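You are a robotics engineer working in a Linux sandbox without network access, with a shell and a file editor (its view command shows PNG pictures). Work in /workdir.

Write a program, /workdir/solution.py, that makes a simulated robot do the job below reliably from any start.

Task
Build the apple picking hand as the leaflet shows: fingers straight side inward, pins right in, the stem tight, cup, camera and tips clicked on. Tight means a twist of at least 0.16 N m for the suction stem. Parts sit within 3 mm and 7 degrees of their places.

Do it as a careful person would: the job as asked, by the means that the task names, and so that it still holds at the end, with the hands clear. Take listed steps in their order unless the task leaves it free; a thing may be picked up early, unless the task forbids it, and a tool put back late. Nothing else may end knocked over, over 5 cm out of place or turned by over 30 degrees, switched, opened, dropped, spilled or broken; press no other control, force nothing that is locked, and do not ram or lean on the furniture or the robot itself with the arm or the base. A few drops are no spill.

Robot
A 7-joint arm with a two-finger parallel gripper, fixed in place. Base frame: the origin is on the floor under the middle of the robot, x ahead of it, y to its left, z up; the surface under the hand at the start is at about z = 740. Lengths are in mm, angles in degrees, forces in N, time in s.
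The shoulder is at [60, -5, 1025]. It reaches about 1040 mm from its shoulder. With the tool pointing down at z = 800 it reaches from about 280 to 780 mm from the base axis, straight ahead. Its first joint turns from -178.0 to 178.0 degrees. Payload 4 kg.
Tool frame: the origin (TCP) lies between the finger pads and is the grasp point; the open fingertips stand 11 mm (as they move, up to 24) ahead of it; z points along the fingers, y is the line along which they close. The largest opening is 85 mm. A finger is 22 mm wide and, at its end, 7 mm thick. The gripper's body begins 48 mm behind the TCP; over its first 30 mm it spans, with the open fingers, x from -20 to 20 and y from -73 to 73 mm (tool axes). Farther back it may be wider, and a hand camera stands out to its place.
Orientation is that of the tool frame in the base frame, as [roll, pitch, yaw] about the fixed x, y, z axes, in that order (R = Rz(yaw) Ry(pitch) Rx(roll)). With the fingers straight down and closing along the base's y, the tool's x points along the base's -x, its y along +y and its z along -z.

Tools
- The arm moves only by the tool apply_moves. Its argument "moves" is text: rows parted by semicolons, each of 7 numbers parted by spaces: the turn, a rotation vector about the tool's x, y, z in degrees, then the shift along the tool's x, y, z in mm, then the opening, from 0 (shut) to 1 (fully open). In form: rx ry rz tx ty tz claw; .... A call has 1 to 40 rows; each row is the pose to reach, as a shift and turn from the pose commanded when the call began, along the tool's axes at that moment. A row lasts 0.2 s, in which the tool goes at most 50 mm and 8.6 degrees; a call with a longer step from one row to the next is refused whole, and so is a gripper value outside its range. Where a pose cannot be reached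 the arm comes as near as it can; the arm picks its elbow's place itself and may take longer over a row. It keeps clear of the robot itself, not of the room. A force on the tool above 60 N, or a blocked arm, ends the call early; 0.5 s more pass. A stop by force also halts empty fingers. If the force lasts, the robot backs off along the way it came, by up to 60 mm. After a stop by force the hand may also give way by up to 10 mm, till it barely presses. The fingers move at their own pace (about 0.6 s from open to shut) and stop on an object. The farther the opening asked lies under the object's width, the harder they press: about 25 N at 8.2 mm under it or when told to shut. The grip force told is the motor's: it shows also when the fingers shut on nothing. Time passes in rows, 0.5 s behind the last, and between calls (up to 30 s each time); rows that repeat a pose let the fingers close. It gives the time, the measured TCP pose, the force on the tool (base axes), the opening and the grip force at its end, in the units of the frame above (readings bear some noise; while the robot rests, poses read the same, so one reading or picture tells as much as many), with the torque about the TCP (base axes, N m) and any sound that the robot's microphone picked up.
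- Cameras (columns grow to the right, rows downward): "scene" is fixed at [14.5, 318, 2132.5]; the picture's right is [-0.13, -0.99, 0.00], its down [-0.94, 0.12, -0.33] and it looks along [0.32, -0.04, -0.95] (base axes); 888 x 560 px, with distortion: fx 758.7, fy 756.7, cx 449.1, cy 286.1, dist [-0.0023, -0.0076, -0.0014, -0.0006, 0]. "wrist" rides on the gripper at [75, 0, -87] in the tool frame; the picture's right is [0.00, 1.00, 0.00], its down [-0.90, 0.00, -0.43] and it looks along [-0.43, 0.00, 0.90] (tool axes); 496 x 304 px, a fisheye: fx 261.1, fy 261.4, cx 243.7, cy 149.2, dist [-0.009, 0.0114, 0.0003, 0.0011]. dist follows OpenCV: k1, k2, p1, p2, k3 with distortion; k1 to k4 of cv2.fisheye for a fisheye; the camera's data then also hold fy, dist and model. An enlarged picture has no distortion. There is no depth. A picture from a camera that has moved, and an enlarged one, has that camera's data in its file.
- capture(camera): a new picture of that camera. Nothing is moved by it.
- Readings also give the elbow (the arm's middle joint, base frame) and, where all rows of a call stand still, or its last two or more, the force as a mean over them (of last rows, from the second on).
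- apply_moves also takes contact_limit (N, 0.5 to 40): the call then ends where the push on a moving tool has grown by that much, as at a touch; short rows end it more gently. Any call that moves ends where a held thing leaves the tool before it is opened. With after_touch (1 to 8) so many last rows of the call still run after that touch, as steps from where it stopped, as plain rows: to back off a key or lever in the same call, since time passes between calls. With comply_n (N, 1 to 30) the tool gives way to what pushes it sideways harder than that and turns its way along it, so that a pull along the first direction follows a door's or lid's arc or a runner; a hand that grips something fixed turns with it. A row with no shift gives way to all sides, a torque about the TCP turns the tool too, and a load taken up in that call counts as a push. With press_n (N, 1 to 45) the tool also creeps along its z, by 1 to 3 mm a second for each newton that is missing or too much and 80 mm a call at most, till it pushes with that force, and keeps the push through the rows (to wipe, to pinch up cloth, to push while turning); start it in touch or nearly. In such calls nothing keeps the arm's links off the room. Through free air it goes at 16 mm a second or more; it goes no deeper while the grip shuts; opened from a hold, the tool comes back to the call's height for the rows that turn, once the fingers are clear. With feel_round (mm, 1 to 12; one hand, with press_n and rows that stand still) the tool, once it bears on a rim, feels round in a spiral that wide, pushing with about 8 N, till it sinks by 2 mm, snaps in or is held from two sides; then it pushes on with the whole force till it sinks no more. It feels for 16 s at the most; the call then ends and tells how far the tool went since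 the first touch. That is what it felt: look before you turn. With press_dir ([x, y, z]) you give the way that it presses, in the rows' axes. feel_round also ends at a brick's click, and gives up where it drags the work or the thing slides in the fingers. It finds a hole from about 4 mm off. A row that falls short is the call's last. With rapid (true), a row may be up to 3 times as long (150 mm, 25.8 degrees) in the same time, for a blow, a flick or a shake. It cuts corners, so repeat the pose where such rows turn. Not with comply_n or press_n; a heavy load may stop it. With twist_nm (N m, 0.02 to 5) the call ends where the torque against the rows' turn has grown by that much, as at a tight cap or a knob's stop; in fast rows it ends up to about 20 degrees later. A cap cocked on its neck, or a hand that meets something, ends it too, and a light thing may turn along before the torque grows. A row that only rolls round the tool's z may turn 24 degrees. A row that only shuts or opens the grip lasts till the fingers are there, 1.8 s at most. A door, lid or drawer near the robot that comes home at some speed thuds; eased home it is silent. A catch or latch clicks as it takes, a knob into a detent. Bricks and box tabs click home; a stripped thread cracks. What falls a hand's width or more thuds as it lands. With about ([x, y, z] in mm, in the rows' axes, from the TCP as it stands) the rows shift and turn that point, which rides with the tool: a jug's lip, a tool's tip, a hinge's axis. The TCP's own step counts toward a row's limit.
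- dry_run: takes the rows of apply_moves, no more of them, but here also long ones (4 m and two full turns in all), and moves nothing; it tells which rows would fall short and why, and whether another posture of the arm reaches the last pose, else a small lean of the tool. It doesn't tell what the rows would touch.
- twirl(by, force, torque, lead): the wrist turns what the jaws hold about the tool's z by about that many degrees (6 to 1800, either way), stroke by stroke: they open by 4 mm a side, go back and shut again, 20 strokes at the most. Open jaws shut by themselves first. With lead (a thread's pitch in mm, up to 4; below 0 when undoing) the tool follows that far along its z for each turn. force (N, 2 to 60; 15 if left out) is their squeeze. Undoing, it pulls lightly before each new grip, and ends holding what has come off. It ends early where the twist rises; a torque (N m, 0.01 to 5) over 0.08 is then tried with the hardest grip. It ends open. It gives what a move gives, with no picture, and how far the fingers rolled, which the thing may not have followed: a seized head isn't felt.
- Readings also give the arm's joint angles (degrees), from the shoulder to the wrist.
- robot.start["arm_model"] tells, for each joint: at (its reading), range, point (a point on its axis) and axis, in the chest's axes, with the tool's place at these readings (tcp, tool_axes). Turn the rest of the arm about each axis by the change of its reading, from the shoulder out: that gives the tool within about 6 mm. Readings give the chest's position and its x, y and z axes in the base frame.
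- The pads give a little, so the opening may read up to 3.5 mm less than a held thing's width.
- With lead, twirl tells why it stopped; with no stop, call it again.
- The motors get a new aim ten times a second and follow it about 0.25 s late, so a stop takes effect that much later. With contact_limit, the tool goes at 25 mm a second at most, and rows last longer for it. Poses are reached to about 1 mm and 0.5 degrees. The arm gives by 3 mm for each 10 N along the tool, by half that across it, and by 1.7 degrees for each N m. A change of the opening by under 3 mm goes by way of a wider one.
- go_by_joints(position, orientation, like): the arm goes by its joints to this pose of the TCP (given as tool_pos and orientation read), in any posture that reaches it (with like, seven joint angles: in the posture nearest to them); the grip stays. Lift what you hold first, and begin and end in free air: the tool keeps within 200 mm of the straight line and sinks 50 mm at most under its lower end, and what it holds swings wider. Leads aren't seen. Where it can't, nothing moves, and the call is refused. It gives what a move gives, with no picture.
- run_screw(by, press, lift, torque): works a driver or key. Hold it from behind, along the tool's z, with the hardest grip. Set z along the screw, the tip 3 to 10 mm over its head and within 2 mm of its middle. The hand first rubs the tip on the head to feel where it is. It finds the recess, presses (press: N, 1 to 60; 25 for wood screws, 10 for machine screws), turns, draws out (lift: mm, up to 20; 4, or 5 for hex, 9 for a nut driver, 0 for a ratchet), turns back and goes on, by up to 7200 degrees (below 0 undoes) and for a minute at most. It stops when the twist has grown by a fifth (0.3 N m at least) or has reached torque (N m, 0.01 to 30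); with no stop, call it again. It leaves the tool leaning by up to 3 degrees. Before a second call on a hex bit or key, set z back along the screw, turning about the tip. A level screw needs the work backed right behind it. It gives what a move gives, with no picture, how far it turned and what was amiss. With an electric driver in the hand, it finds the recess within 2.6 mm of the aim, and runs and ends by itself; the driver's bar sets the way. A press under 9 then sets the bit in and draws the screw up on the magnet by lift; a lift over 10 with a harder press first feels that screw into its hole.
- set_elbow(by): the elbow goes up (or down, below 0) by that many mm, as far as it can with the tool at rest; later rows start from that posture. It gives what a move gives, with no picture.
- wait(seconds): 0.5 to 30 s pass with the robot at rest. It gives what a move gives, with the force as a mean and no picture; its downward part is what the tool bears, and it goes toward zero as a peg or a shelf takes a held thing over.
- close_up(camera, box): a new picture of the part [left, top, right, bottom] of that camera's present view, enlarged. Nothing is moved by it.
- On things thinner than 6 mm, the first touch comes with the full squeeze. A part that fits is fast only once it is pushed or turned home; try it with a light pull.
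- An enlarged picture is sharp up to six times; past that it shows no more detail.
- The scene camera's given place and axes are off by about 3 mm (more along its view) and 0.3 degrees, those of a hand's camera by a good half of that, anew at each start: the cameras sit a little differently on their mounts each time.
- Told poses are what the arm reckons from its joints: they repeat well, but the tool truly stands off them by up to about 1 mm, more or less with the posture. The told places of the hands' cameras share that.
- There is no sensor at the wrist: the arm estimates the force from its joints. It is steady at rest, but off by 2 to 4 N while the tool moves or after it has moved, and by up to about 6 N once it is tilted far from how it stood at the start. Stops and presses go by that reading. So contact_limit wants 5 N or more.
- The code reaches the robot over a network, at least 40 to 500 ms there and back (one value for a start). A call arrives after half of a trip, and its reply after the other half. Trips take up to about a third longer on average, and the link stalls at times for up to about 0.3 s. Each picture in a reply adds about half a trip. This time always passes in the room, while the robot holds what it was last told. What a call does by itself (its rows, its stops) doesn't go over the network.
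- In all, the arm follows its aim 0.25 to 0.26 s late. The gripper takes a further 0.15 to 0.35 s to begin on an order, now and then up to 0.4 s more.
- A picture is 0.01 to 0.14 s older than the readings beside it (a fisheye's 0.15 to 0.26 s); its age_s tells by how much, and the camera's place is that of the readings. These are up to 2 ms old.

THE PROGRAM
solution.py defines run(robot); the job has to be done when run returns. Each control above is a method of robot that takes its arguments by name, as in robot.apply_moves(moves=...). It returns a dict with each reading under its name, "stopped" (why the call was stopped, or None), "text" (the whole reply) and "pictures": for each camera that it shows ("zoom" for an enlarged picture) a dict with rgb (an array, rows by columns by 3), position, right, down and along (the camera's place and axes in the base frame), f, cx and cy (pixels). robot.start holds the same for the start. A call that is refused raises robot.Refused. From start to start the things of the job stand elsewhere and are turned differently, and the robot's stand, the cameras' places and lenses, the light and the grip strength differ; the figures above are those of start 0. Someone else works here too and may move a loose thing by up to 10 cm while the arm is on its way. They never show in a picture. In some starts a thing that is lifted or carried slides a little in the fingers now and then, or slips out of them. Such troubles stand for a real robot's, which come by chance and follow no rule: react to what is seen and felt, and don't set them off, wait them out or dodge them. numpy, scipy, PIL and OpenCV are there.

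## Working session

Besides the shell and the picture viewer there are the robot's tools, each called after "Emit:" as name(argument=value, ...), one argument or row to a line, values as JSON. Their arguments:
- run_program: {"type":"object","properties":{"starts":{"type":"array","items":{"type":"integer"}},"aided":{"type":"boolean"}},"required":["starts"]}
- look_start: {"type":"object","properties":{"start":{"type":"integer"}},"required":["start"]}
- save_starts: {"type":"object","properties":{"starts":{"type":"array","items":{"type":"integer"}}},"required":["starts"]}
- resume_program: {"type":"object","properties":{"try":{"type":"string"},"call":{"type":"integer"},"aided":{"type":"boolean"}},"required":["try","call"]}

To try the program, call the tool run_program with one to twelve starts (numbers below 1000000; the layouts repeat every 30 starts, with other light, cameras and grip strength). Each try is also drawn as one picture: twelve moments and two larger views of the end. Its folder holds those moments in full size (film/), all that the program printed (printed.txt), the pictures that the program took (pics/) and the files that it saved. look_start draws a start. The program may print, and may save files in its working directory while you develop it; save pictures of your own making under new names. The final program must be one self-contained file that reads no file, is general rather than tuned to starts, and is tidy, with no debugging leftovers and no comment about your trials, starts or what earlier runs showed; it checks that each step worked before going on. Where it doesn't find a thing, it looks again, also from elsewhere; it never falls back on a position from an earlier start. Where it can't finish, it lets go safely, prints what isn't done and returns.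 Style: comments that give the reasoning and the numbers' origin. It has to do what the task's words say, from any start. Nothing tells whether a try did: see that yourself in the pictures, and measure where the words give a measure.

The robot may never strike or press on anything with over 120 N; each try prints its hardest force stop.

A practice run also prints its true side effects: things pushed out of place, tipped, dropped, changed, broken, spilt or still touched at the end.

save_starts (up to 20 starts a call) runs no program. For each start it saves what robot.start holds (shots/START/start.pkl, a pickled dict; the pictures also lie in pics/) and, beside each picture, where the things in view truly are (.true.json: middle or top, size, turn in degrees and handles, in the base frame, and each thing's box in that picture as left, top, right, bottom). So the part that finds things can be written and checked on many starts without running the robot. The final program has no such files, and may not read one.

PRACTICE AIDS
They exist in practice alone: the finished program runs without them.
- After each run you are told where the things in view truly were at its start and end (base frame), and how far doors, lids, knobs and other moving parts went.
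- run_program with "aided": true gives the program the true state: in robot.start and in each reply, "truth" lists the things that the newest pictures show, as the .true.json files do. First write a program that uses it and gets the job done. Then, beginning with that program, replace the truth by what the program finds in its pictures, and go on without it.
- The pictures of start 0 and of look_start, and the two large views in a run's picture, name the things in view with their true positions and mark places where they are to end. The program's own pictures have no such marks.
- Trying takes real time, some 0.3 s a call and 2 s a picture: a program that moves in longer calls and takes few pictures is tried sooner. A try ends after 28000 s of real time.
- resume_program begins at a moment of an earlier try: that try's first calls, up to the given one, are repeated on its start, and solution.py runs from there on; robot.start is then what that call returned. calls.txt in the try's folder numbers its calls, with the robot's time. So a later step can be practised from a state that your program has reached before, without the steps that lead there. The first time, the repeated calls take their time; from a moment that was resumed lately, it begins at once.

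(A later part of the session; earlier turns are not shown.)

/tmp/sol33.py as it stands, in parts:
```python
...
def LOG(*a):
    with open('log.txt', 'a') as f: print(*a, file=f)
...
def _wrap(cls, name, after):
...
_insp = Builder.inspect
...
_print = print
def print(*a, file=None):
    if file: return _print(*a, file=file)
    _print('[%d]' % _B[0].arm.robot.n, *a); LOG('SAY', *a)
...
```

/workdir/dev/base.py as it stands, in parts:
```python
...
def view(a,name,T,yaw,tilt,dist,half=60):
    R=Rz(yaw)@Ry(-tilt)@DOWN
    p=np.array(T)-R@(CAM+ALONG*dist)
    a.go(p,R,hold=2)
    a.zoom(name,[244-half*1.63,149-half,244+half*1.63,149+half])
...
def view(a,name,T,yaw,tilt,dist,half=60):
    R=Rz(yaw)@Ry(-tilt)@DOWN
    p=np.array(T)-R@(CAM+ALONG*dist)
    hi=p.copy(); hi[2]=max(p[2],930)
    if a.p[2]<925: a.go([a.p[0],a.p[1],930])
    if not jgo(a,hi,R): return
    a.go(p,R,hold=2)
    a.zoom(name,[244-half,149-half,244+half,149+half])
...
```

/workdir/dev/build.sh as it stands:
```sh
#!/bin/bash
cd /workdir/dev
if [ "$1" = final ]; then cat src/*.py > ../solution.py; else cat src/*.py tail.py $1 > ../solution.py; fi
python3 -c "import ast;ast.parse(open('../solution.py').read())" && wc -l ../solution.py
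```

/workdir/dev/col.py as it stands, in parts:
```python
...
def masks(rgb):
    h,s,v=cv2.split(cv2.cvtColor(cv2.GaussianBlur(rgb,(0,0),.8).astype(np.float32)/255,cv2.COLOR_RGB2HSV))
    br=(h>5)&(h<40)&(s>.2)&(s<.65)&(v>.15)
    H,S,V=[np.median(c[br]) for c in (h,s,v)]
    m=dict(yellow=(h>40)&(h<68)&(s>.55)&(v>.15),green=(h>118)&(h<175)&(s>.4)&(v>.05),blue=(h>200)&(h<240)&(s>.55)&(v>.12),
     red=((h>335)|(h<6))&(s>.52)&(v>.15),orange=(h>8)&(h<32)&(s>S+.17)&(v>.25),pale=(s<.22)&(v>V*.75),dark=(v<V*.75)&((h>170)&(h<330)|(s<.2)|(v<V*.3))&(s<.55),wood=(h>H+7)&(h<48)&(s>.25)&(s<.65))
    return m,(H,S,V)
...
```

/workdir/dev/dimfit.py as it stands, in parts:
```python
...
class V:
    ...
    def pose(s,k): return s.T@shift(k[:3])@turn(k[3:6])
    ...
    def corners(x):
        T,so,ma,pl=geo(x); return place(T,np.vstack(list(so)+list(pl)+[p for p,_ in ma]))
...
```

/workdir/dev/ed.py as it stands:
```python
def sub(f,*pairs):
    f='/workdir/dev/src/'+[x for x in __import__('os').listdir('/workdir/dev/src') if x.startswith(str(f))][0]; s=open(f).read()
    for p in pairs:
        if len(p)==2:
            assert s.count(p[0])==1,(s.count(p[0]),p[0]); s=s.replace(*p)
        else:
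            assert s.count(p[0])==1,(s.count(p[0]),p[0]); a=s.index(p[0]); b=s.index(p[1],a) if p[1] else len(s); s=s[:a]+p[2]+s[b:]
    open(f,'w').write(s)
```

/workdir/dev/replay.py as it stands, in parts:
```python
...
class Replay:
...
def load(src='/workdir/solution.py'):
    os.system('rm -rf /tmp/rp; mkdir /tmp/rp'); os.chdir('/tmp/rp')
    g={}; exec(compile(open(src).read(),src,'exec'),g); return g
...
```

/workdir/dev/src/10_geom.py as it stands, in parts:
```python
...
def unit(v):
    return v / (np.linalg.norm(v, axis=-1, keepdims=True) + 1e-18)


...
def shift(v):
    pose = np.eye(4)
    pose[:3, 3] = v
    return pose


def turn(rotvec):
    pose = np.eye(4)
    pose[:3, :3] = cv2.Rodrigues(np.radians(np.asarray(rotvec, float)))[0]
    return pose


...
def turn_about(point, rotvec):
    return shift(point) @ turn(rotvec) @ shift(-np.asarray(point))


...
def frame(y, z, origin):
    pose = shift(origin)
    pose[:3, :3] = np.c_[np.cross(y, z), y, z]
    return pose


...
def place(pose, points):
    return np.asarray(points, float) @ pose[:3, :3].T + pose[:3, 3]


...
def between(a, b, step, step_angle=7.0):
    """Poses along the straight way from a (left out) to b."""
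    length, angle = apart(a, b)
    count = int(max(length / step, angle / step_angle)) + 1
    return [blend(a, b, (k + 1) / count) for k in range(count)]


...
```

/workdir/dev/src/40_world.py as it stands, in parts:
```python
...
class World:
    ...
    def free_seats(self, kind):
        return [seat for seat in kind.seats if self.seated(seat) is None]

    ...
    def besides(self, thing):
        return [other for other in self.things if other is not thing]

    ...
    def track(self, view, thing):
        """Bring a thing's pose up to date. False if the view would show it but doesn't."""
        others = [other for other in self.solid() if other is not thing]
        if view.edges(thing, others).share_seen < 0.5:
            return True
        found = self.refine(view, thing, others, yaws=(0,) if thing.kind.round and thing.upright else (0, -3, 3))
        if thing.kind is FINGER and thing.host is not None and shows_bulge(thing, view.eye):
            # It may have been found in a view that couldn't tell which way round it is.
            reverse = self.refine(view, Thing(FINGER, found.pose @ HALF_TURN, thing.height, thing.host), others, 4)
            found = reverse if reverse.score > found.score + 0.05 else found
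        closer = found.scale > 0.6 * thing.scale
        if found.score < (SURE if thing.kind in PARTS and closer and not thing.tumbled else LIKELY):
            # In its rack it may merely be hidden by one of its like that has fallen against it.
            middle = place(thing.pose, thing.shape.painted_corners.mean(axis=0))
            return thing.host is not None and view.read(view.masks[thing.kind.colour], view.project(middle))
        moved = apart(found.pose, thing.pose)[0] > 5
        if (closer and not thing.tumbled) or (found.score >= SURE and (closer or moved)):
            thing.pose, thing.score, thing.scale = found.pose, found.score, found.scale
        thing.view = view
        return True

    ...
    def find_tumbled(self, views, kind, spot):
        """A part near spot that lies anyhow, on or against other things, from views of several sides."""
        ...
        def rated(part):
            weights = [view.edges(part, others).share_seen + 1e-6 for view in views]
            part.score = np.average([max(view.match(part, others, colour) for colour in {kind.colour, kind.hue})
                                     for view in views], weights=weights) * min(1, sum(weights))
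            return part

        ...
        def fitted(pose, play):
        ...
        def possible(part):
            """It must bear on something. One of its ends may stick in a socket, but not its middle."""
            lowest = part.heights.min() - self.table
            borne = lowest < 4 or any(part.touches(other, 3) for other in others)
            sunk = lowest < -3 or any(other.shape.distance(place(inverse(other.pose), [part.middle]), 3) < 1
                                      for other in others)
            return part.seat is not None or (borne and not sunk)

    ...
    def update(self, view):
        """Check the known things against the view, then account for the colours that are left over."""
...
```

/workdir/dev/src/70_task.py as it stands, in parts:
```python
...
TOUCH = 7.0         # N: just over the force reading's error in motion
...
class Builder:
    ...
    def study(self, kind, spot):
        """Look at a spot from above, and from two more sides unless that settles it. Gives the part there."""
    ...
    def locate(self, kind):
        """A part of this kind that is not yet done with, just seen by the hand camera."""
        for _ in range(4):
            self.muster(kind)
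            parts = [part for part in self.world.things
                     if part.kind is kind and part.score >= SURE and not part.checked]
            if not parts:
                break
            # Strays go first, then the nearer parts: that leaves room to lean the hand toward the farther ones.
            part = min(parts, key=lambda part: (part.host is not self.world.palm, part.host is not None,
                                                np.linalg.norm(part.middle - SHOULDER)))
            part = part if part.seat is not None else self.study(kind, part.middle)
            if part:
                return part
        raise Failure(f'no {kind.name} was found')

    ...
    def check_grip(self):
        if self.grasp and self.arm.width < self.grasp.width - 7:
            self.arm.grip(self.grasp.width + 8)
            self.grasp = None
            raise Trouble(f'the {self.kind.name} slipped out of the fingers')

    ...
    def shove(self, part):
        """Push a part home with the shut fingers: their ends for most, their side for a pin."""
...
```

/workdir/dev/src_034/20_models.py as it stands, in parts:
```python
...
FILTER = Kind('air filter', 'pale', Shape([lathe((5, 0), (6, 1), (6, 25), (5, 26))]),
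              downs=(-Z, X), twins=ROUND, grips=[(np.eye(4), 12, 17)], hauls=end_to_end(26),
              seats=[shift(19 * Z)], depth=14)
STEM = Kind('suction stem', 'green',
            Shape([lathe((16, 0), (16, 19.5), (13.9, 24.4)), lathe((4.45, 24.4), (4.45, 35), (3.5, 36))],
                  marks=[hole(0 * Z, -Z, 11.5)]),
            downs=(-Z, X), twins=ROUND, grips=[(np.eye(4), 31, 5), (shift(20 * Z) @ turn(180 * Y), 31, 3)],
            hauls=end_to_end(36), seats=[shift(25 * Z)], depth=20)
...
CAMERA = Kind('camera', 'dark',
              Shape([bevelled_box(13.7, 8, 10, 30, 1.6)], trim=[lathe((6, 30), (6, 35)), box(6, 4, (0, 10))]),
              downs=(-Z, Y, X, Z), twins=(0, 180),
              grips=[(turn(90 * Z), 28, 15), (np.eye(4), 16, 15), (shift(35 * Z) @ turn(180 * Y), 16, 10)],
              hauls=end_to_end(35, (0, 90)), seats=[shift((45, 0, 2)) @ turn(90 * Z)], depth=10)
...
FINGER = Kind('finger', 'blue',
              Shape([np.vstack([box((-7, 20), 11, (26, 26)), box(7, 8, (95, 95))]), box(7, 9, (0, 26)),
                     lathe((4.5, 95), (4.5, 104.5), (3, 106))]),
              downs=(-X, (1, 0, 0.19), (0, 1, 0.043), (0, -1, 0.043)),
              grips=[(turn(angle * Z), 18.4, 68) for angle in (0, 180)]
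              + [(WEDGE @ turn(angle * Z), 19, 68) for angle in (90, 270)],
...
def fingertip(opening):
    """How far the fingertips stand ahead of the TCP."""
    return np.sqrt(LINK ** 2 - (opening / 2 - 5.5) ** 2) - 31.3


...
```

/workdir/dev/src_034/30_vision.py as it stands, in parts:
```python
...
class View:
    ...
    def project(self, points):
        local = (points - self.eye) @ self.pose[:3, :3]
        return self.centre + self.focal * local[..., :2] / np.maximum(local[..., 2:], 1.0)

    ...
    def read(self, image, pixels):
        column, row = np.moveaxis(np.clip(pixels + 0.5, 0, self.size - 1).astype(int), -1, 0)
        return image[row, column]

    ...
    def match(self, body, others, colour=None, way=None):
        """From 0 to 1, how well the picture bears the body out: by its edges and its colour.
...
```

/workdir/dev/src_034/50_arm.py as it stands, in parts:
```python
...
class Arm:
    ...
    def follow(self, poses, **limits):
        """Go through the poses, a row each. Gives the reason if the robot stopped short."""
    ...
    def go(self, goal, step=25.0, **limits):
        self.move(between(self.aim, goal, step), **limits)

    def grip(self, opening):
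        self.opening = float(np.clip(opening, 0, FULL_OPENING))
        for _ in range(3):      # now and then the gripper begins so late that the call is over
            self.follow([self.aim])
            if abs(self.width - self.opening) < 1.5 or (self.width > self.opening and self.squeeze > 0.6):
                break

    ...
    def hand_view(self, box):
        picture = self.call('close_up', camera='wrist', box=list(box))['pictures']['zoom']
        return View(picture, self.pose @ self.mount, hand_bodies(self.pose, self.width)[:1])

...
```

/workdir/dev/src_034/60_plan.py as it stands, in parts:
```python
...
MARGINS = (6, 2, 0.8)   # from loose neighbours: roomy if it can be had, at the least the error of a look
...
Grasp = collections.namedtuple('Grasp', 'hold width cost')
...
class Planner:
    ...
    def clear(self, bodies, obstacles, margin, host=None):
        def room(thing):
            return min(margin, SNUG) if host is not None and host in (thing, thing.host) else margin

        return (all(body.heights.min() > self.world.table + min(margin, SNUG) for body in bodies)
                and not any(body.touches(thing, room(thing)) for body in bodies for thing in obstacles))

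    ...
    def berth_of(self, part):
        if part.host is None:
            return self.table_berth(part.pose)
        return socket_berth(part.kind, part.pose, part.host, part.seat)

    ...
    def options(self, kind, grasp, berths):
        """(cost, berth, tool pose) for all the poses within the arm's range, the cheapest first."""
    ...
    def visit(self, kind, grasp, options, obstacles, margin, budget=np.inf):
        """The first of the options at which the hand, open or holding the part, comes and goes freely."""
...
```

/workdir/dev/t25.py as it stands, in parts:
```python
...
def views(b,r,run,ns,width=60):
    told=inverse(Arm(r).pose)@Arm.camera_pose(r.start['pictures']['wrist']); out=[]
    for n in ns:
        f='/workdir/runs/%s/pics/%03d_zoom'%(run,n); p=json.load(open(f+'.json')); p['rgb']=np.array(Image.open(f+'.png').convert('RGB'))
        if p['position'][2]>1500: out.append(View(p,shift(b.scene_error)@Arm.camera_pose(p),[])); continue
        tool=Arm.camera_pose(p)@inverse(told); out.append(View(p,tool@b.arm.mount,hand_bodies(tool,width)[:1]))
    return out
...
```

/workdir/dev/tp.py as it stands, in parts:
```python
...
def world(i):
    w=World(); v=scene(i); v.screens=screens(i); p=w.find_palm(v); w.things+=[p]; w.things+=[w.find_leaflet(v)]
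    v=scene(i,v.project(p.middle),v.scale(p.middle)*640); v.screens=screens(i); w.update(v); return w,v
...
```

View /workdir/pics/m.png

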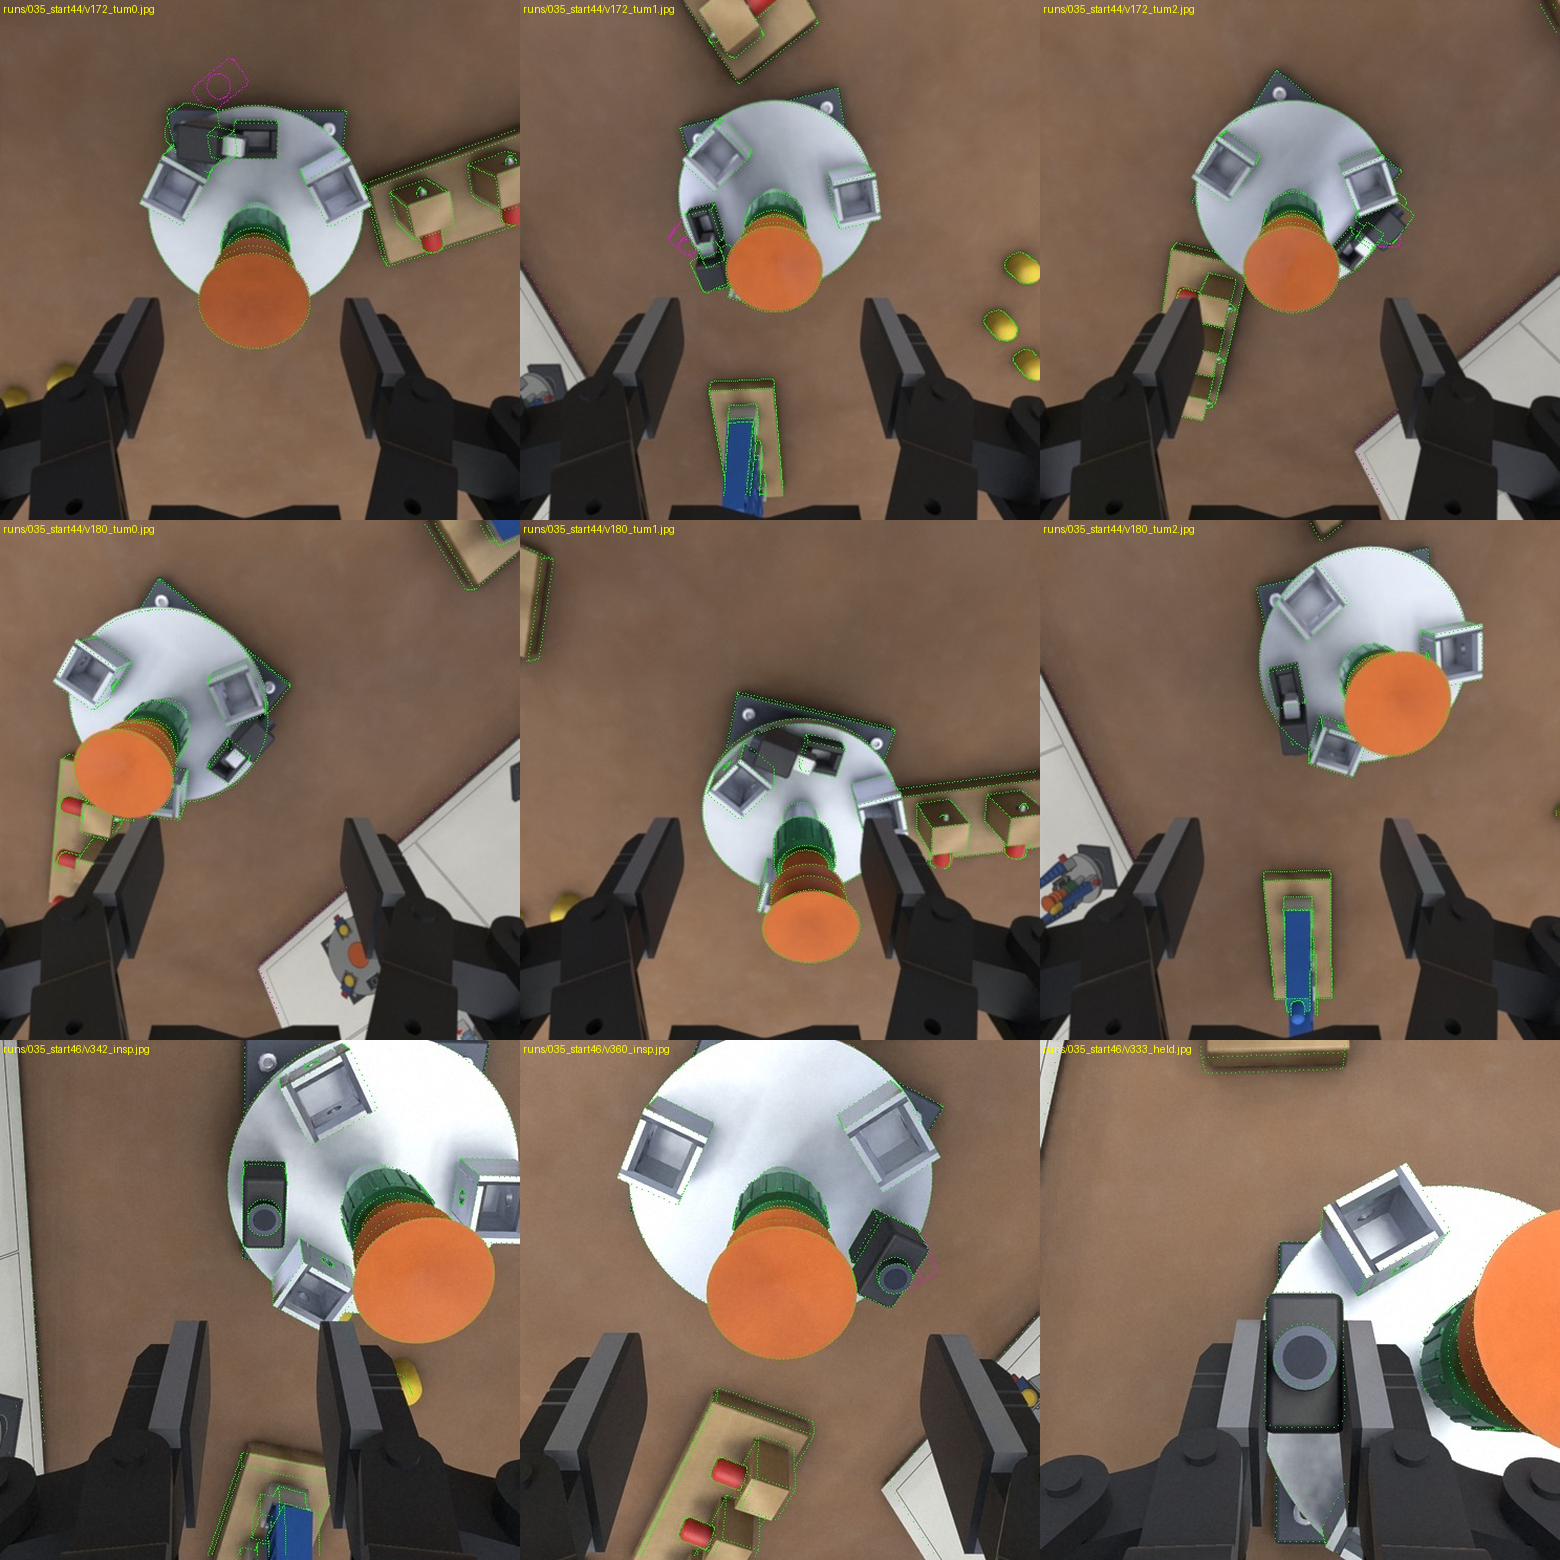

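```bash
cd /workdir/dev; sed -n 252,315p src/30_vision.py; grep -n "def sweep" -A22 src/30_vision.py; grep -n "^CAMERA" -A8 src/20_models.py; grep -n "^PALM" -B3 -A10 src/20_models.py; grep -n "class Kind" -A50 src/20_models.py; ./build.sh; cat > t38.py <<'E'
import sys,pickle,numpy as np, replay as R
g=R.load(); r=R.Replay('035_start46'); globals().update({k:v for k,v in g.items() if k!='print' and not k.startswith('__')})
b=R.at(g,r,343); part=b.world.things[-1]; print(part.kind.name,[t.kind.name for t in b.world.things])
top,end=part.shape.corners[:,2].max()+4,fingertip(0)
for y in (Y,X):
    gr=Grasp(frame(y,-Z,(0,0,end+top)),0,0); o=b.planner.options(CAMERA,gr,[b.planner.berth_of(part)])
    print(y,len(o),[bool(b.planner.visit(CAMERA,gr,o,b.world.besides(part),m)) for m in MARGINS])
E
python3 t38.py
```

```text
        line = self.pixels[:, None] + ticks[:, None] * self.normals[:, None]
        profile = sum(cv2.remap(self.view.smooth, (line + aside * self.along[:, None]).astype(np.float32),
                                None, cv2.INTER_CUBIC, borderMode=cv2.BORDER_REPLICATE)
                      for aside in (-1.5, 0, 1.5)) / 3
        slope = np.linalg.norm(profile[:, 2:] - profile[:, :-2], axis=2)
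        before, here, after, ticks = slope[:, :-2], slope[:, 1:-1], slope[:, 2:], ticks[2:-2]
        peaks = (here > before) & (here >= after) & (here > EDGE_FLOOR)
        merit = peaks * np.minimum(here, 25) * np.exp(-0.5 * (ticks / reach) ** 2)
        at = np.arange(len(merit)), merit.argmax(axis=1)
        bend = np.minimum(before[at] - 2 * here[at] + after[at], -1e-3)
        return ticks[at[1]] + np.clip(0.25 * (before[at] - after[at]) / bend, -0.5, 0.5), peaks[at]


def triangulate(patches, heights):
    """Points where the sight lines through blobs meet, the surest first, each with its (view, blob) pairs.

    patches gives the blobs of each view; heights are those at which a thing can be.
    """
    meetings = []
    for first, seed in ((view, blob) for view in patches for blob in patches[view]):
        points = np.array([first.cast(centroid(seed), height) for height in heights])
        misses = {view: np.linalg.norm(view.project(points)[:, None] - [centroid(blob) for blob in found], axis=2)
                  / view.scale(points[0]) for view, found in patches.items() if found}
        # A half-hidden finger's blob is 25 mm off its middle; anything farther is another thing.
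        total = sum(np.minimum(miss.min(axis=1), 25) for miss in misses.values())
        at = total.argmin()
        pairs = [(view, patches[view][miss[at].argmin()]) for view, miss in misses.items() if miss[at].min() < 25]
        if len(pairs) > 1 and all(np.linalg.norm(points[at] - point) > 8 for _, point, _ in meetings):
            meetings.append((total[at], points[at], pairs))
    return [meeting[1:] for meeting in sorted(meetings, key=lambda meeting: meeting[0])]


def poses_by_outline(kind, point, pairs):
    """Poses near point, turned any way at all, in which a part fills the blobs of several views best.

    Each tangent of a blob spans a plane with the eye, which the body has to touch from inside.
    """
    normals, eyes = [], []
    for (view, blob), way in itertools.product(pairs, ring(1, 0, sides=24)[:, :2]):
        normals.append(view.pose[:3, :3] @ unit(np.append(way, -((blob - view.centre) @ way).max() / view.focal)))
        eyes.append(view.eye)
    normals, corners = np.array(normals), kind.shape.painted_corners
    centre = corners.mean(axis=0)

    def settle(pose):
        for tolerance in np.geomspace(20, 1.5, 14):
            middle, points = place(pose, centre), place(pose, corners)
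            touching = points[(points @ normals.T).argmax(axis=0)]
            beyond = dot(touching - eyes, normals)
            # Where it is partly hidden, a body may well reach beyond its blob.
            weights = 1 / (1 + (beyond / np.where(beyond > 0, tolerance, 2 * tolerance)) ** 2)
            slopes = np.c_[normals, np.radians(np.cross(touching - middle, normals))]
            step = np.linalg.solve(slopes.T * weights @ slopes + 0.02 * np.eye(6), -slopes.T * weights @ beyond)
            pose = shift(step[:3]) @ turn_about(middle, step[3:]) @ pose
        return weights.sum(), pose

    starts = Rotation.random(150, random_state=0).as_rotvec(degrees=True)
    poses = []
    for _, pose in sorted((settle(shift(point) @ turn(start) @ shift(-centre)) for start in starts),
                          key=lambda pair: -pair[0]):
        if all((angle_between(pose[:3, 2], other[:3, 2]) if kind.round else apart(pose, other)[1]) > 12
               for other in poses):
            poses.append(pose)
    return poses[:20]
138:    def sweep(self, shape, poses, offsets, others, colour=None):
139-        """Of all these poses with all these offsets, the one whose edges the picture shows best."""
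140-        best, best_score = poses[0], -np.inf
141-        for pose in poses:
142-            edges = self.edges(Body(shape, pose), others, most=200)
143-            pixels = self.project(edges.points + offsets[:, None])
144-            nx, ny = edges.normals.T
145-            doubled = np.c_[nx * nx - ny * ny, 2 * nx * ny]
146-            votes = (self.read(self.grain, pixels) * doubled).sum(axis=2)
147-            if colour:
148-                votes += 0.5 * edges.bounds(self.masks[colour], pixels)
149-            scores = (votes * self.frames(pixels)).sum(axis=1) / (len(edges.points) + 10)
150-            if scores.max() > best_score:
151-                best, best_score = shift(offsets[scores.argmax()]) @ pose, scores.max()
152-        return best
153-
154-    def fit(self, body, others, play, axes=None, start=None, swell=0.01, also=()):
155-        """The pose that lays the body's edges on the picture's.
156-
157-        play is how far it may be from its present pose: three shifts and three turns in the
158-        frame axes (if left out, the base's axes through its middle). The search begins at start.
159-        swell is by how many pixels blur may grow or shrink the outline, which in a small thing
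160-        would else pass for a change of distance. also are more views that it has to agree with.
96:CAMERA = Kind('camera', 'dark',
97-              Shape([bevelled_box(13.7, 8, 10, 30, 1.6)], trim=[lathe((6, 30), (6, 35)), box(6, 4, (0, 10))]),
98-              downs=(-Z, Y, X, Z), twins=(0, 180),
99-              grips=[(turn(90 * Z), 28, 15), (np.eye(4), 16, 15), (shift(35 * Z) @ turn(180 * Y), 16, 10)],
100-              hauls=end_to_end(35, (0, 90)), seats=[shift((45, 0, 2)) @ turn(90 * Z)], depth=10)
101-# A finger's straight side faces its -x, so these seats have it inward. Its second grip is across
102-# the straight and the sloped side, which meet at 10.7 degrees; WEDGE lies midway between them.
103-WEDGE = shift(8.9 * X) @ turn(-5.35 * Y)
104-FINGER = Kind('finger', 'blue',
127-           hauls=end_to_end(23.4), seats=[seat @ shift(95 * Z) for seat in FINGER.seats], depth=11)
128-PARTS = (FILTER, STEM, CUP, CAMERA, FINGER, PIN, TIP)       # in the leaflet's order
129-
130:PALM = Kind('palm', 'silver', palm_shape(), depth=FINGER.depth)
131-LEAFLET = Kind('leaflet', 'pale', leaflet_shape())
132-HOLDER = Kind('camera holder', None, Shape([box(25, 25, (0, 12)), box(10.4, 8.4, (12, 24))], spacing=2))
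133-FINGER_RACK = Kind('finger rack', None,
134-                   Shape([box(80, 30, (0, 12))] + [box(10.8, 12.8, (12, 28)) + X * x for x in SLOT_OFFSETS],
135-                         spacing=2),
136-                   content=FINGER, depth=16,
137-                   slots=[shift((x, 0, 12)) @ turn(Z * angle) for angle in (0, 180) for x in SLOT_OFFSETS])
138-# The pins stick level in three posts, which also serve as the rack's handles; the middle one is the best.
139-POST = Kind('post', None, Shape([box(11, 12, (12, 44.2))]), grips=[(np.eye(4), 24, 26), (HALF_TURN, 24, 26)])
140-POSTS = [shift((12, y, 0)) for y in sorted(SLOT_OFFSETS, key=abs)]
16:class Kind:
17-    """What is known of a sort of thing.
18-
19-    downs: the directions, in its own frame, that can point at the table; the handiest first.
20-    twins: turns about its z that leave it the same.
21-    grips: (turn of the grip's frame, width between the pads, lowest z for the pads); the pads
22-        close along that frame's y. Under that z they would foul the seat.
23-    hauls: more such grips, which only serve to fetch it out from where it has fallen.
24-    seats: its places in the palm's frame. depth: how far it goes in or on from the first touch.
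25-    slots: for a rack, the poses of the parts that it holds, which are of the kind content.
26-    """
27-
28-    def __init__(self, name, colour, shape, downs=(-Z,), twins=(0,), grips=(), hauls=(), seats=(),
29-                 depth=0.0, content=None, slots=()):
30-        self.name, self.colour, self.shape, self.grips, self.hauls = name, colour, shape, grips, hauls
31-        self.seats, self.depth, self.content, self.slots = seats, depth, content, slots
32-        self.round = twins is ROUND
33-        self.hue = 'cream' if colour == 'pale' else colour      # what sets it off from the palm
34-        self.twins = np.array([turn(Z * angle) for angle in twins])
35-        tilts = [turn(turn_onto(np.array(down, float), -Z)) for down in downs]
36-        self.rests = [shift(-Z * place(tilt, shape.corners)[:, 2].min()) @ tilt for tilt in tilts]
37-
38-
39-@functools.lru_cache(maxsize=None)
40-def stocked(rack, numbers):
41-    """The shape of a rack with parts in the slots of these numbers, and those parts' coloured corners."""
42-    slots, part = [rack.slots[number] for number in numbers], rack.content.shape
43-    return (Shape(rack.shape.solids + [place(slot, solid) for slot in slots for solid in part.solids], spacing=2),
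44-            np.vstack([place(slot, part.painted_corners) for slot in slots]))
45-
46-
47-def bevelled_box(x, y, low, high, bevel):
48-    inner = (low + bevel, high - bevel)
49-    return np.vstack([box(x, y - bevel, inner), box(x - bevel, y, inner),
50-                      box(x - bevel, y - bevel, (low, high))])
51-
52-
53-def hole(centre, normal, radius):
54-    return place(shift(centre) @ turn(turn_onto(Z, normal)), ring(radius, 0, 24)), normal
55-
56-
57-def end_to_end(length, angles=(0,)):
58-    """Grips with a pad on either end of a part, reaching 4 mm past its axis."""
59-    return [(shift(Z * length / 2) @ turn(Z * angle) @ turn(X * side), length, -4)
60-            for angle in angles for side in (90, -90)]
61-
62-
63-def palm_shape():
64-    sockets = [turn(Z * bearing) for bearing in FINGER_BEARINGS]
65-    disc, neck = lathe((60, -10), (60, 0), sides=72), lathe((10.5, 0), (10.5, 33))
66-    pin_holes = [hole(place(socket, (radius, 0, 10)), side * socket[:3, 0], 3)
2401 ../solution.py
camera ['palm', 'finger rack', 'pin rack', 'finger', 'finger', 'finger', 'pin', 'pin', 'pin', 'finger tip', 'finger tip', 'finger tip', 'leaflet', 'camera holder', 'air filter', 'suction stem', 'suction cup', 'camera']
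[0. 1. 0.] 2 [False, False, False]
[1. 0. 0.] 2 [True, True, True]
```

```bash
cd /workdir/dev; python3 - <<'E'
from ed import sub
sub(70,('''            holds = [frame(Y, -Z, (0, 0, end + top))]
''','''            holds = [frame(way, -Z, (0, 0, end + top)) for way in (Y, X)]
'''))
E
./build.sh; cat > t39.py <<'E'
"""is there room for a shove at each inspected part?"""
import sys,glob,re,numpy as np, replay as R
g=R.load()
class Ok(BaseException): pass
for run in sys.argv[1:]:
    r=R.Replay(run); out=[]
    for f in sorted(glob.glob(r.d+'/v*_insp.jpg')):
        i=int(re.findall(r'v(\d+)_',f)[0]); b=R.at(g,r,i)
        part=[t for t in b.world.things if t.seat is not None and not t.checked]
        if not part or part[0].kind is g['STEM']: continue
        def ok(*a): raise Ok
        b.arm.grip=ok
        try: b.shove(part[0])
        except Ok: out.append('.')
        except g['Trouble']: out.append(part[0].kind.name)
    print(run,' '.join(out))
E
python3 t39.py $(ls ../runs | grep -E "^03[01]_") $(ls ../runs | grep -E "^028_")
```

```text
2401 ../solution.pybash: 15656 Killed                     python3 t39.py $(ls ../runs | grep -E "^03[01]_") $(ls ../runs | grep -E "^028_")
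```

```bash
cd /workdir/dev; free -m | head -2; df -h /workdir | tail -1; for r in $(ls ../runs | grep -E "^(030|031|028)_"); do echo $r; done | xargs -P2 -n1 timeout 200 python3 t39.py | sort
```

```text
               total        used        free      shared  buff/cache   available
Mem:            3984         267        3806          13          68        3716
/dev/vda        252G   10G   72G  13% /
030_start22 . . . . . . . . . . . .
030_start23 . . . . . . . . . . . . . . .
030_start28 . . . . . finger . . . . . . . finger tip .
030_start50 . . . . . . . . . . . .
030_start51 . . . . . . . . . . . .
030_start52 . . . . . . . . . . . . .
030_start53 . . . . . . . . . . . . .
030_start54 . . . . . . . . . . . .
030_start55 . . . . . . . . . . . .
030_start56 . . . . . . . . . . . . .
030_start57 . . . . . . . . . . . .
030_start58 . . . . . finger . . . . . finger tip .
031_start42 . . . . . . . . . . . . .
031_start44 . . . . . . . . . . . .
031_start59 . . . . . . . . . . . .
031_start80 . . . . . . . . . . . . .
031_start81 . . . . . . . . . . . .
031_start82 . . . . . . . . . . . .
031_start83 . . . . . . . . . . . . .
031_start84 . . . . . . . . . . . .
031_start85 . . . . . . . . . . . .
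031_start86 . . . . . . . . . . . .
031_start87 . . . . . . . . . . . .
031_start88 . . . . . finger . . . . . . finger tipmkdir: cannot create directory ‘/tmp/rp’: File exists
Traceback (most recent call last):
  File "/workdir/dev/t39.py", line 6, in <module>
    r=R.Replay(run); out=[]
  File "/workdir/dev/replay.py", line 10, in __init__
    s.recs=[]; f=open(s.d+'/rec.pkl','rb')
                 ~~~~^^^^^^^^^^^^^^^^^^^^^
FileNotFoundError: [Errno 2] No such file or directory: '/workdir/runs/028_start20/rec.pkl'
Traceback (most recent call last):
  File "/workdir/dev/t39.py", line 6, in <module>
    r=R.Replay(run); out=[]
  File "/workdir/dev/replay.py", line 10, in __init__
    s.recs=[]; f=open(s.d+'/rec.pkl','rb')
                 ~~~~^^^^^^^^^^^^^^^^^^^^^
FileNotFoundError: [Errno 2] No such file or directory: '/workdir/runs/028_start21/rec.pkl'
Traceback (most recent call last):
  File "/workdir/dev/t39.py", line 6, in <module>
    r=R.Replay(run); out=[]
  File "/workdir/dev/replay.py", line 10, in __init__
    s.recs=[]; f=open(s.d+'/rec.pkl','rb')
                 ~~~~^^^^^^^^^^^^^^^^^^^^^
FileNotFoundError: [Errno 2] No such file or directory: '/workdir/runs/028_start22/rec.pkl'
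Traceback (most recent call last):
  File "/workdir/dev/t39.py", line 6, in <module>
    r=R.Replay(run); out=[]
  File "/workdir/dev/replay.py", line 10, in __init__
    s.recs=[]; f=open(s.d+'/rec.pkl','rb')
                 ~~~~^^^^^^^^^^^^^^^^^^^^^
FileNotFoundError: [Errno 2] No such file or directory: '/workdir/runs/028_start23/rec.pkl'
Traceback (most recent call last):
  File "/workdir/dev/t39.py", line 6, in <module>
    r=R.Replay(run); out=[]
  File "/workdir/dev/replay.py", line 10, in __init__
    s.recs=[]; f=open(s.d+'/rec.pkl','rb')
                 ~~~~^^^^^^^^^^^^^^^^^^^^^
FileNotFoundError: [Errno 2] No such file or directory: '/workdir/runs/028_start24/rec.pkl'
Traceback (most recent call last):
  File "/workdir/dev/t39.py", line 6, in <module>
    r=R.Replay(run); out=[]
  File "/workdir/dev/replay.py", line 10, in __init__
    s.recs=[]; f=open(s.d+'/rec.pkl','rb')
                 ~~~~^^^^^^^^^^^^^^^^^^^^^
FileNotFoundError: [Errno 2] No such file or directory: '/workdir/runs/028_start25/rec.pkl'
Traceback (most recent call last):
  File "/workdir/dev/t39.py", line 6, in <module>
    r=R.Replay(run); out=[]
  File "/workdir/dev/replay.py", line 10, in __init__
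    s.recs=[]; f=open(s.d+'/rec.pkl','rb')
                 ~~~~^^^^^^^^^^^^^^^^^^^^^
FileNotFoundError: [Errno 2] No such file or directory: '/workdir/runs/028_start26/rec.pkl'
Traceback (most recent call last):
  File "/workdir/dev/t39.py", line 6, in <module>
    r=R.Replay(run); out=[]
  File "/workdir/dev/replay.py", line 10, in __init__
    s.recs=[]; f=open(s.d+'/rec.pkl','rb')
                 ~~~~^^^^^^^^^^^^^^^^^^^^^
FileNotFoundError: [Errno 2] No such file or directory: '/workdir/runs/028_start27/rec.pkl'
Traceback (most recent call last):
  File "/workdir/dev/t39.py", line 6, in <module>
    r=R.Replay(run); out=[]
  File "/workdir/dev/replay.py", line 10, in __init__
    s.recs=[]; f=open(s.d+'/rec.pkl','rb')
                 ~~~~^^^^^^^^^^^^^^^^^^^^^
FileNotFoundError: [Errno 2] No such file or directory: '/workdir/runs/028_start28/rec.pkl'
Traceback (most recent call last):
  File "/workdir/dev/t39.py", line 6, in <module>
    r=R.Replay(run); out=[]
  File "/workdir/dev/replay.py", line 10, in __init__
    s.recs=[]; f=open(s.d+'/rec.pkl','rb')
                 ~~~~^^^^^^^^^^^^^^^^^^^^^
FileNotFoundError: [Errno 2] No such file or directory: '/workdir/runs/028_start29/rec.pkl'
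```

```bash
cd /workdir/dev; python3 - <<'E'
from ed import sub
sub(70,('''        else:
            holds = [frame(way, -Z, (0, 0, end + top)) for way in (Y, X)]
''','''        else:       # far out the hand has to lean, and pushes with the pads' rounded corner
            holds = [shift((6 * np.sign(lean), 0, end - 5)) @ turn(lean * Y) @ frame(way, -Z, (0, 0, 5 + top))
                     for lean in (0, 20, -20) for way in (Y, X)]
'''))
E
./build.sh; python3 t39.py 030_start28 031_start88; cat t33.py; cat > t40.py <<'E'
"""tumbled camera on the palm"""
import sys,time,numpy as np, replay as R
np.set_printoptions(suppress=True,precision=2,linewidth=200)
g=R.load(); r=R.Replay(sys.argv[1]); K=g['_K'][sys.argv[2]]
pics=[i for i,x in enumerate(r.recs) if x[0]=='close_up']
for a in sys.argv[3:]:
    i,*spot=map(int,a.split(',')); k=pics.index(i); views=[]
    for j in pics[k-2:k+1]:
        b=R.at(g,r,j); views.append(b.arm.hand_view(g['WIDE']))
    b.world.things=[t for t in b.world.things if t.kind is not K or t.seat is not None or t.host]
    t=time.time(); p=b.world.find_tumbled(views,K,np.array(spot,float))
    print(i,p and (round(p.score,2),p.middle,p.pose[:3,2],[round(v.match(p,b.world.besides(p),K.colour),2) for v in views]),round(time.time()-t))
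E
python3 t40.py 035_start44 camera 172,601,110,781 180,647,137,801 195,601,110,781 234,696,135,759 243,660,182,753
```

```text
2402 ../solution.py
030_start28 . . . . . . . . . . . . . . .
031_start88 . . . . . . . . . . . . .
"""merit of the held finger, as recorded and reversed"""
import sys,glob,re,os,time,numpy as np,multiprocessing as mp
os.environ['OMP_NUM_THREADS']='1'
sys.path.insert(0,'/workdir/dev'); import replay as R
def one(d):
    os.makedirs('/tmp/rq/%d'%os.getpid(),exist_ok=True); os.chdir('/tmp/rq/%d'%os.getpid())
    g={}; exec(compile(open('/tmp/sol33.py').read(),'s','exec'),g); r=R.Replay(d.split('/')[-1]); out=[]
    for f in sorted(glob.glob(d+'/v*_held.jpg')):
        i=int(re.search(r'v(\d+)_held',f)[1]); b=R.at(g,r,i); del g["_B"][1:]
        if b.kind is not g['FINGER']: continue
        h=b.grasp.hold; v=b.arm.hand_view(g['NEAR']); wedge=abs(h[1,0])>.5; m=g['WEDGE'] if wedge else np.eye(4); t=time.time()
        a=b.fit_held(v,h)[0]; c=b.fit_held(v,h@m@g['HALF_TURN']@g['inverse'](m))[0]
        out.append((d.split('/')[-1],i,'wedge' if wedge else 'bulge' if h[0,0]>0 else 'straight',round(float(a),2),round(float(c),2),round(time.time()-t,1),round(float(g['angle_between'](h[:3,2],-g['Z'])))))
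    return out
if __name__=='__main__':
    os.system('rm -rf /tmp/rq; mkdir /tmp/rq; cp /workdir/solution.py /tmp/sol33.py')
    ds=sorted(sum((glob.glob('/workdir/runs/%s*'%p) for p in sys.argv[1:]),[]))
    res=sum(mp.Pool(2,maxtasksperchild=1).map(one,ds,chunksize=1),[])
    for k in ('wedge','bulge','straight'):
        a=[x for x in res if x[2]==k]
        if a: print(k,len(a),'as is',np.percentile([x[3] for x in a],[0,10,50,100]).round(2),'rev',np.percentile([x[4] for x in a],[0,50,90,100]).round(2),'s',np.mean([x[5] for x in a]).round(1)); [print('   ',x) for x in sorted(a,key=lambda x:x[3]-x[4])[:6]]
172 (0.6, array([646.52, 136.77, 801.3 ]), array([ 0.12,  0.87, -0.47]), [np.float64(0.5), np.float64(0.59), np.float64(0.41)]) 7
180 None 9
195 None 8
234 None 0
243 None 6
```

```bash
cd /workdir/dev; python3 - <<'E'
from ed import sub
sub(40,('''        # A free fit always does a little better than one that keeps to the table.
        best = max(map(rated, guesses + list(filter(possible, found))),
                   key=lambda part: part.score + 0.08 * (part in guesses), default=None)
''','''        found = sorted(map(rated, filter(possible, found)), key=lambda part: -part.score)[:3]
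        if found and 0.3 < found[0].score < 0.8:
            found = list(map(shaken, found))
        # A free fit always does a little better than one that keeps to the table.
        best = max([*map(rated, guesses), *found], key=lambda part: part.score + 0.08 * (part in guesses), default=None)
'''),('''        def candidates(view, colour):
''','''        def shaken(part):
            """Against things of its own colour the outlines mislead, so fits from poses close by get a chance."""
            for jolt in np.random.default_rng(0).normal(size=(30, 2, 3)):
                trial = rated(fitted(shift(4 * jolt[0]) @ turn_about(part.middle, 15 * jolt[1]) @ part.pose, (3, 15)))
                part = trial if trial.score > part.score and possible(trial) else part
            return part

        def candidates(view, colour):
'''))
E
./build.sh; python3 t40.py 035_start44 camera 172,601,110,781 180,647,137,801 195,601,110,781 234,696,135,759 243,660,182,753 203,692,367,753 211,608,-43,761 219,599,-218,751 | sed 's/np.float64//g'
```

```text
2411 ../solution.py
172 (0.6, array([644.51, 133.46, 803.95]), array([0.06, 0.99, 0.08]), [(0.46), (0.62), (0.49)]) 16
180 None 18
195 (0.6, array([641.23, 137.73, 809.82]), array([ 0.58, -0.62, -0.53]), [(0.56), (0.5), (0.53)]) 17
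234 None 0
243 None 6
203 None 8
211 None 4
219 None 1
```

```bash
cd /workdir/dev; cp src/40_world.py /tmp/w.py; python3 - <<'E'
from ed import sub
sub(40,('''        found = sorted(map(rated, filter(possible, found)), key=lambda part: -part.score)[:3]
        if found and 0.3 < found[0].score < 0.8:
            found = list(map(shaken, found))
        # A free fit always does a little better than one that keeps to the table.
        best = max([*map(rated, guesses), *found], key=lambda part: part.score + 0.08 * (part in guesses), default=None)
''','''        # A free fit always does a little better than one that keeps to the table.
        best = max(map(rated, guesses + list(filter(possible, found))),
                   key=lambda part: part.score + 0.08 * (part in guesses), default=None)
'''),('''        def shaken(part):''','''        def candidates(view, colour):''',''),
('''            # In its rack it may merely be hidden by one of its like that has fallen against it.
            middle = place(thing.pose, thing.shape.painted_corners.mean(axis=0))
            return thing.host is not None and view.read(view.masks[thing.kind.colour], view.project(middle))
''','''            # In its rack, or fallen among things, it may merely have its own colour round it.
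            middle = view.project(place(thing.pose, thing.shape.painted_corners.mean(axis=0)))
            return (thing.host is not None or thing.tumbled) and view.read(view.masks[thing.kind.colour], middle)
'''))
sub(70,('''            part = part if part.seat is not None else self.study(kind, part.middle)''','''            part = part if part.tumbled else self.study(kind, part.middle)'''))
E
grep -l "_restore" *.py; cat x_pin3.py | head -30; grep -n "^SURE\|^LIKELY" src/*.py; grep -n "\.seat\b.*=" src/*.py | grep -v "==" | cut -c1-150
```

```text
replay.py
tail.py

def _run(robot):
    b=Builder(robot); b.survey(); arm,w=b.arm,b.world
    part=b.locate(PIN)
    def draw(pin, visit):
        c=collections.Counter()
        for k in range(180):
            mode=k%3
            arm.grip(28.8); arm.move([arm.aim]*(1+k%4)); aim=arm.aim; t=arm.call('wait',seconds=0.5)['time_s']; s=[]; odd=False
            if mode==2: arm.grip(17); t=arm.call('wait',seconds=0.5)['time_s']
            arm.opening=11.5
            for n in ((2,10,2)[mode],10,2,2):
                r=arm.call('apply_moves',moves=arm.rows([arm.aim]*n)); s.append('%d:%.1fs w%.1f/%.0f%s'%(n,r['time_s']-t,arm.width,arm.squeeze,' '+r['stopped'][11:18] if r['stopped'] else '')); t=r['time_s']
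                odd|=bool(r['stopped']) or not(12.3<arm.width<13.4 and arm.squeeze<12)
            c[mode,odd]+=1
            if odd or k<3: LOG('EXP',mode,' | '.join(s))
        LOG('EXP',sorted(c.items())); arm.grip(29); raise Failure('end')
    b.draw_pin=draw
    try: b.take(part)
    except Failure: pass
src/30_vision.py:8:LIKELY = 0.35           # a match this good is kept clear of and worth a closer look
src/30_vision.py:9:SURE = 0.6              # a match this good is the thing
src/40_world.py:12:        self.kind, self.host, self.seat = kind, host, None
src/40_world.py:233:                    part.host, part.seat = self.palm, seat
src/70_task.py:443:        part.seat, part.score = berth.seat, 1.0
src/70_task.py:500:                    part.seat = None
```

```bash
cd /workdir/dev; cat > x_weak.py <<'E'

# dev: parts are let go short of home, to practise the shove; the camera is dropped over its seat
_insert = Builder.insert
_had = set()
def _insert2(s, visit):
    arm, kind, axis = s.arm, s.kind, unit(visit.exit[0])
    key = (kind.name, len(s.planner.free_seats(kind)))
    if visit.berth.seat is None or kind in (STEM, FILTER, FINGER) or key in _had: return _insert(s, visit)
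    _had.add(key)
    rng = np.random.default_rng(int(abs(arm.mount[0, 3]) * 1e4))
    if kind is CAMERA and rng.random() < 0.6:
        arm.go(shift(np.r_[rng.uniform(-3, 3), rng.uniform(-10, 10), 8]) @ arm.aim)
        LOG('FAULT', kind.name); arm.grip(s.grasp.width + 12); arm.go(shift(40 * Z) @ arm.aim); arm.grip(0); s.check_grip()
    arm.go(shift(axis * (kind.depth + 2)) @ visit.tool, step=4, contact_limit=TOUCH + 2)
    arm.sounds.clear()
    arm.follow(between(arm.aim, shift(axis * 4) @ visit.tool, 2.5), contact_limit=TOUCH)
    LOG('INSERT weak', kind.name, arm.sounds)
    return True
Builder.insert = _insert2
_wrap(Builder, 'shove', lambda s, r, p, part: LOG('INSERT shove', part.kind.name, s.arm.sounds))
def print(*a, file=None):
    if file: return _print(*a, file=file)
    LOG('SAY', *a)
    if 'Gave' in a[0]: _print(*a)
E
./build.sh x_weak.py
```

```text
2426 ../solution.py
```

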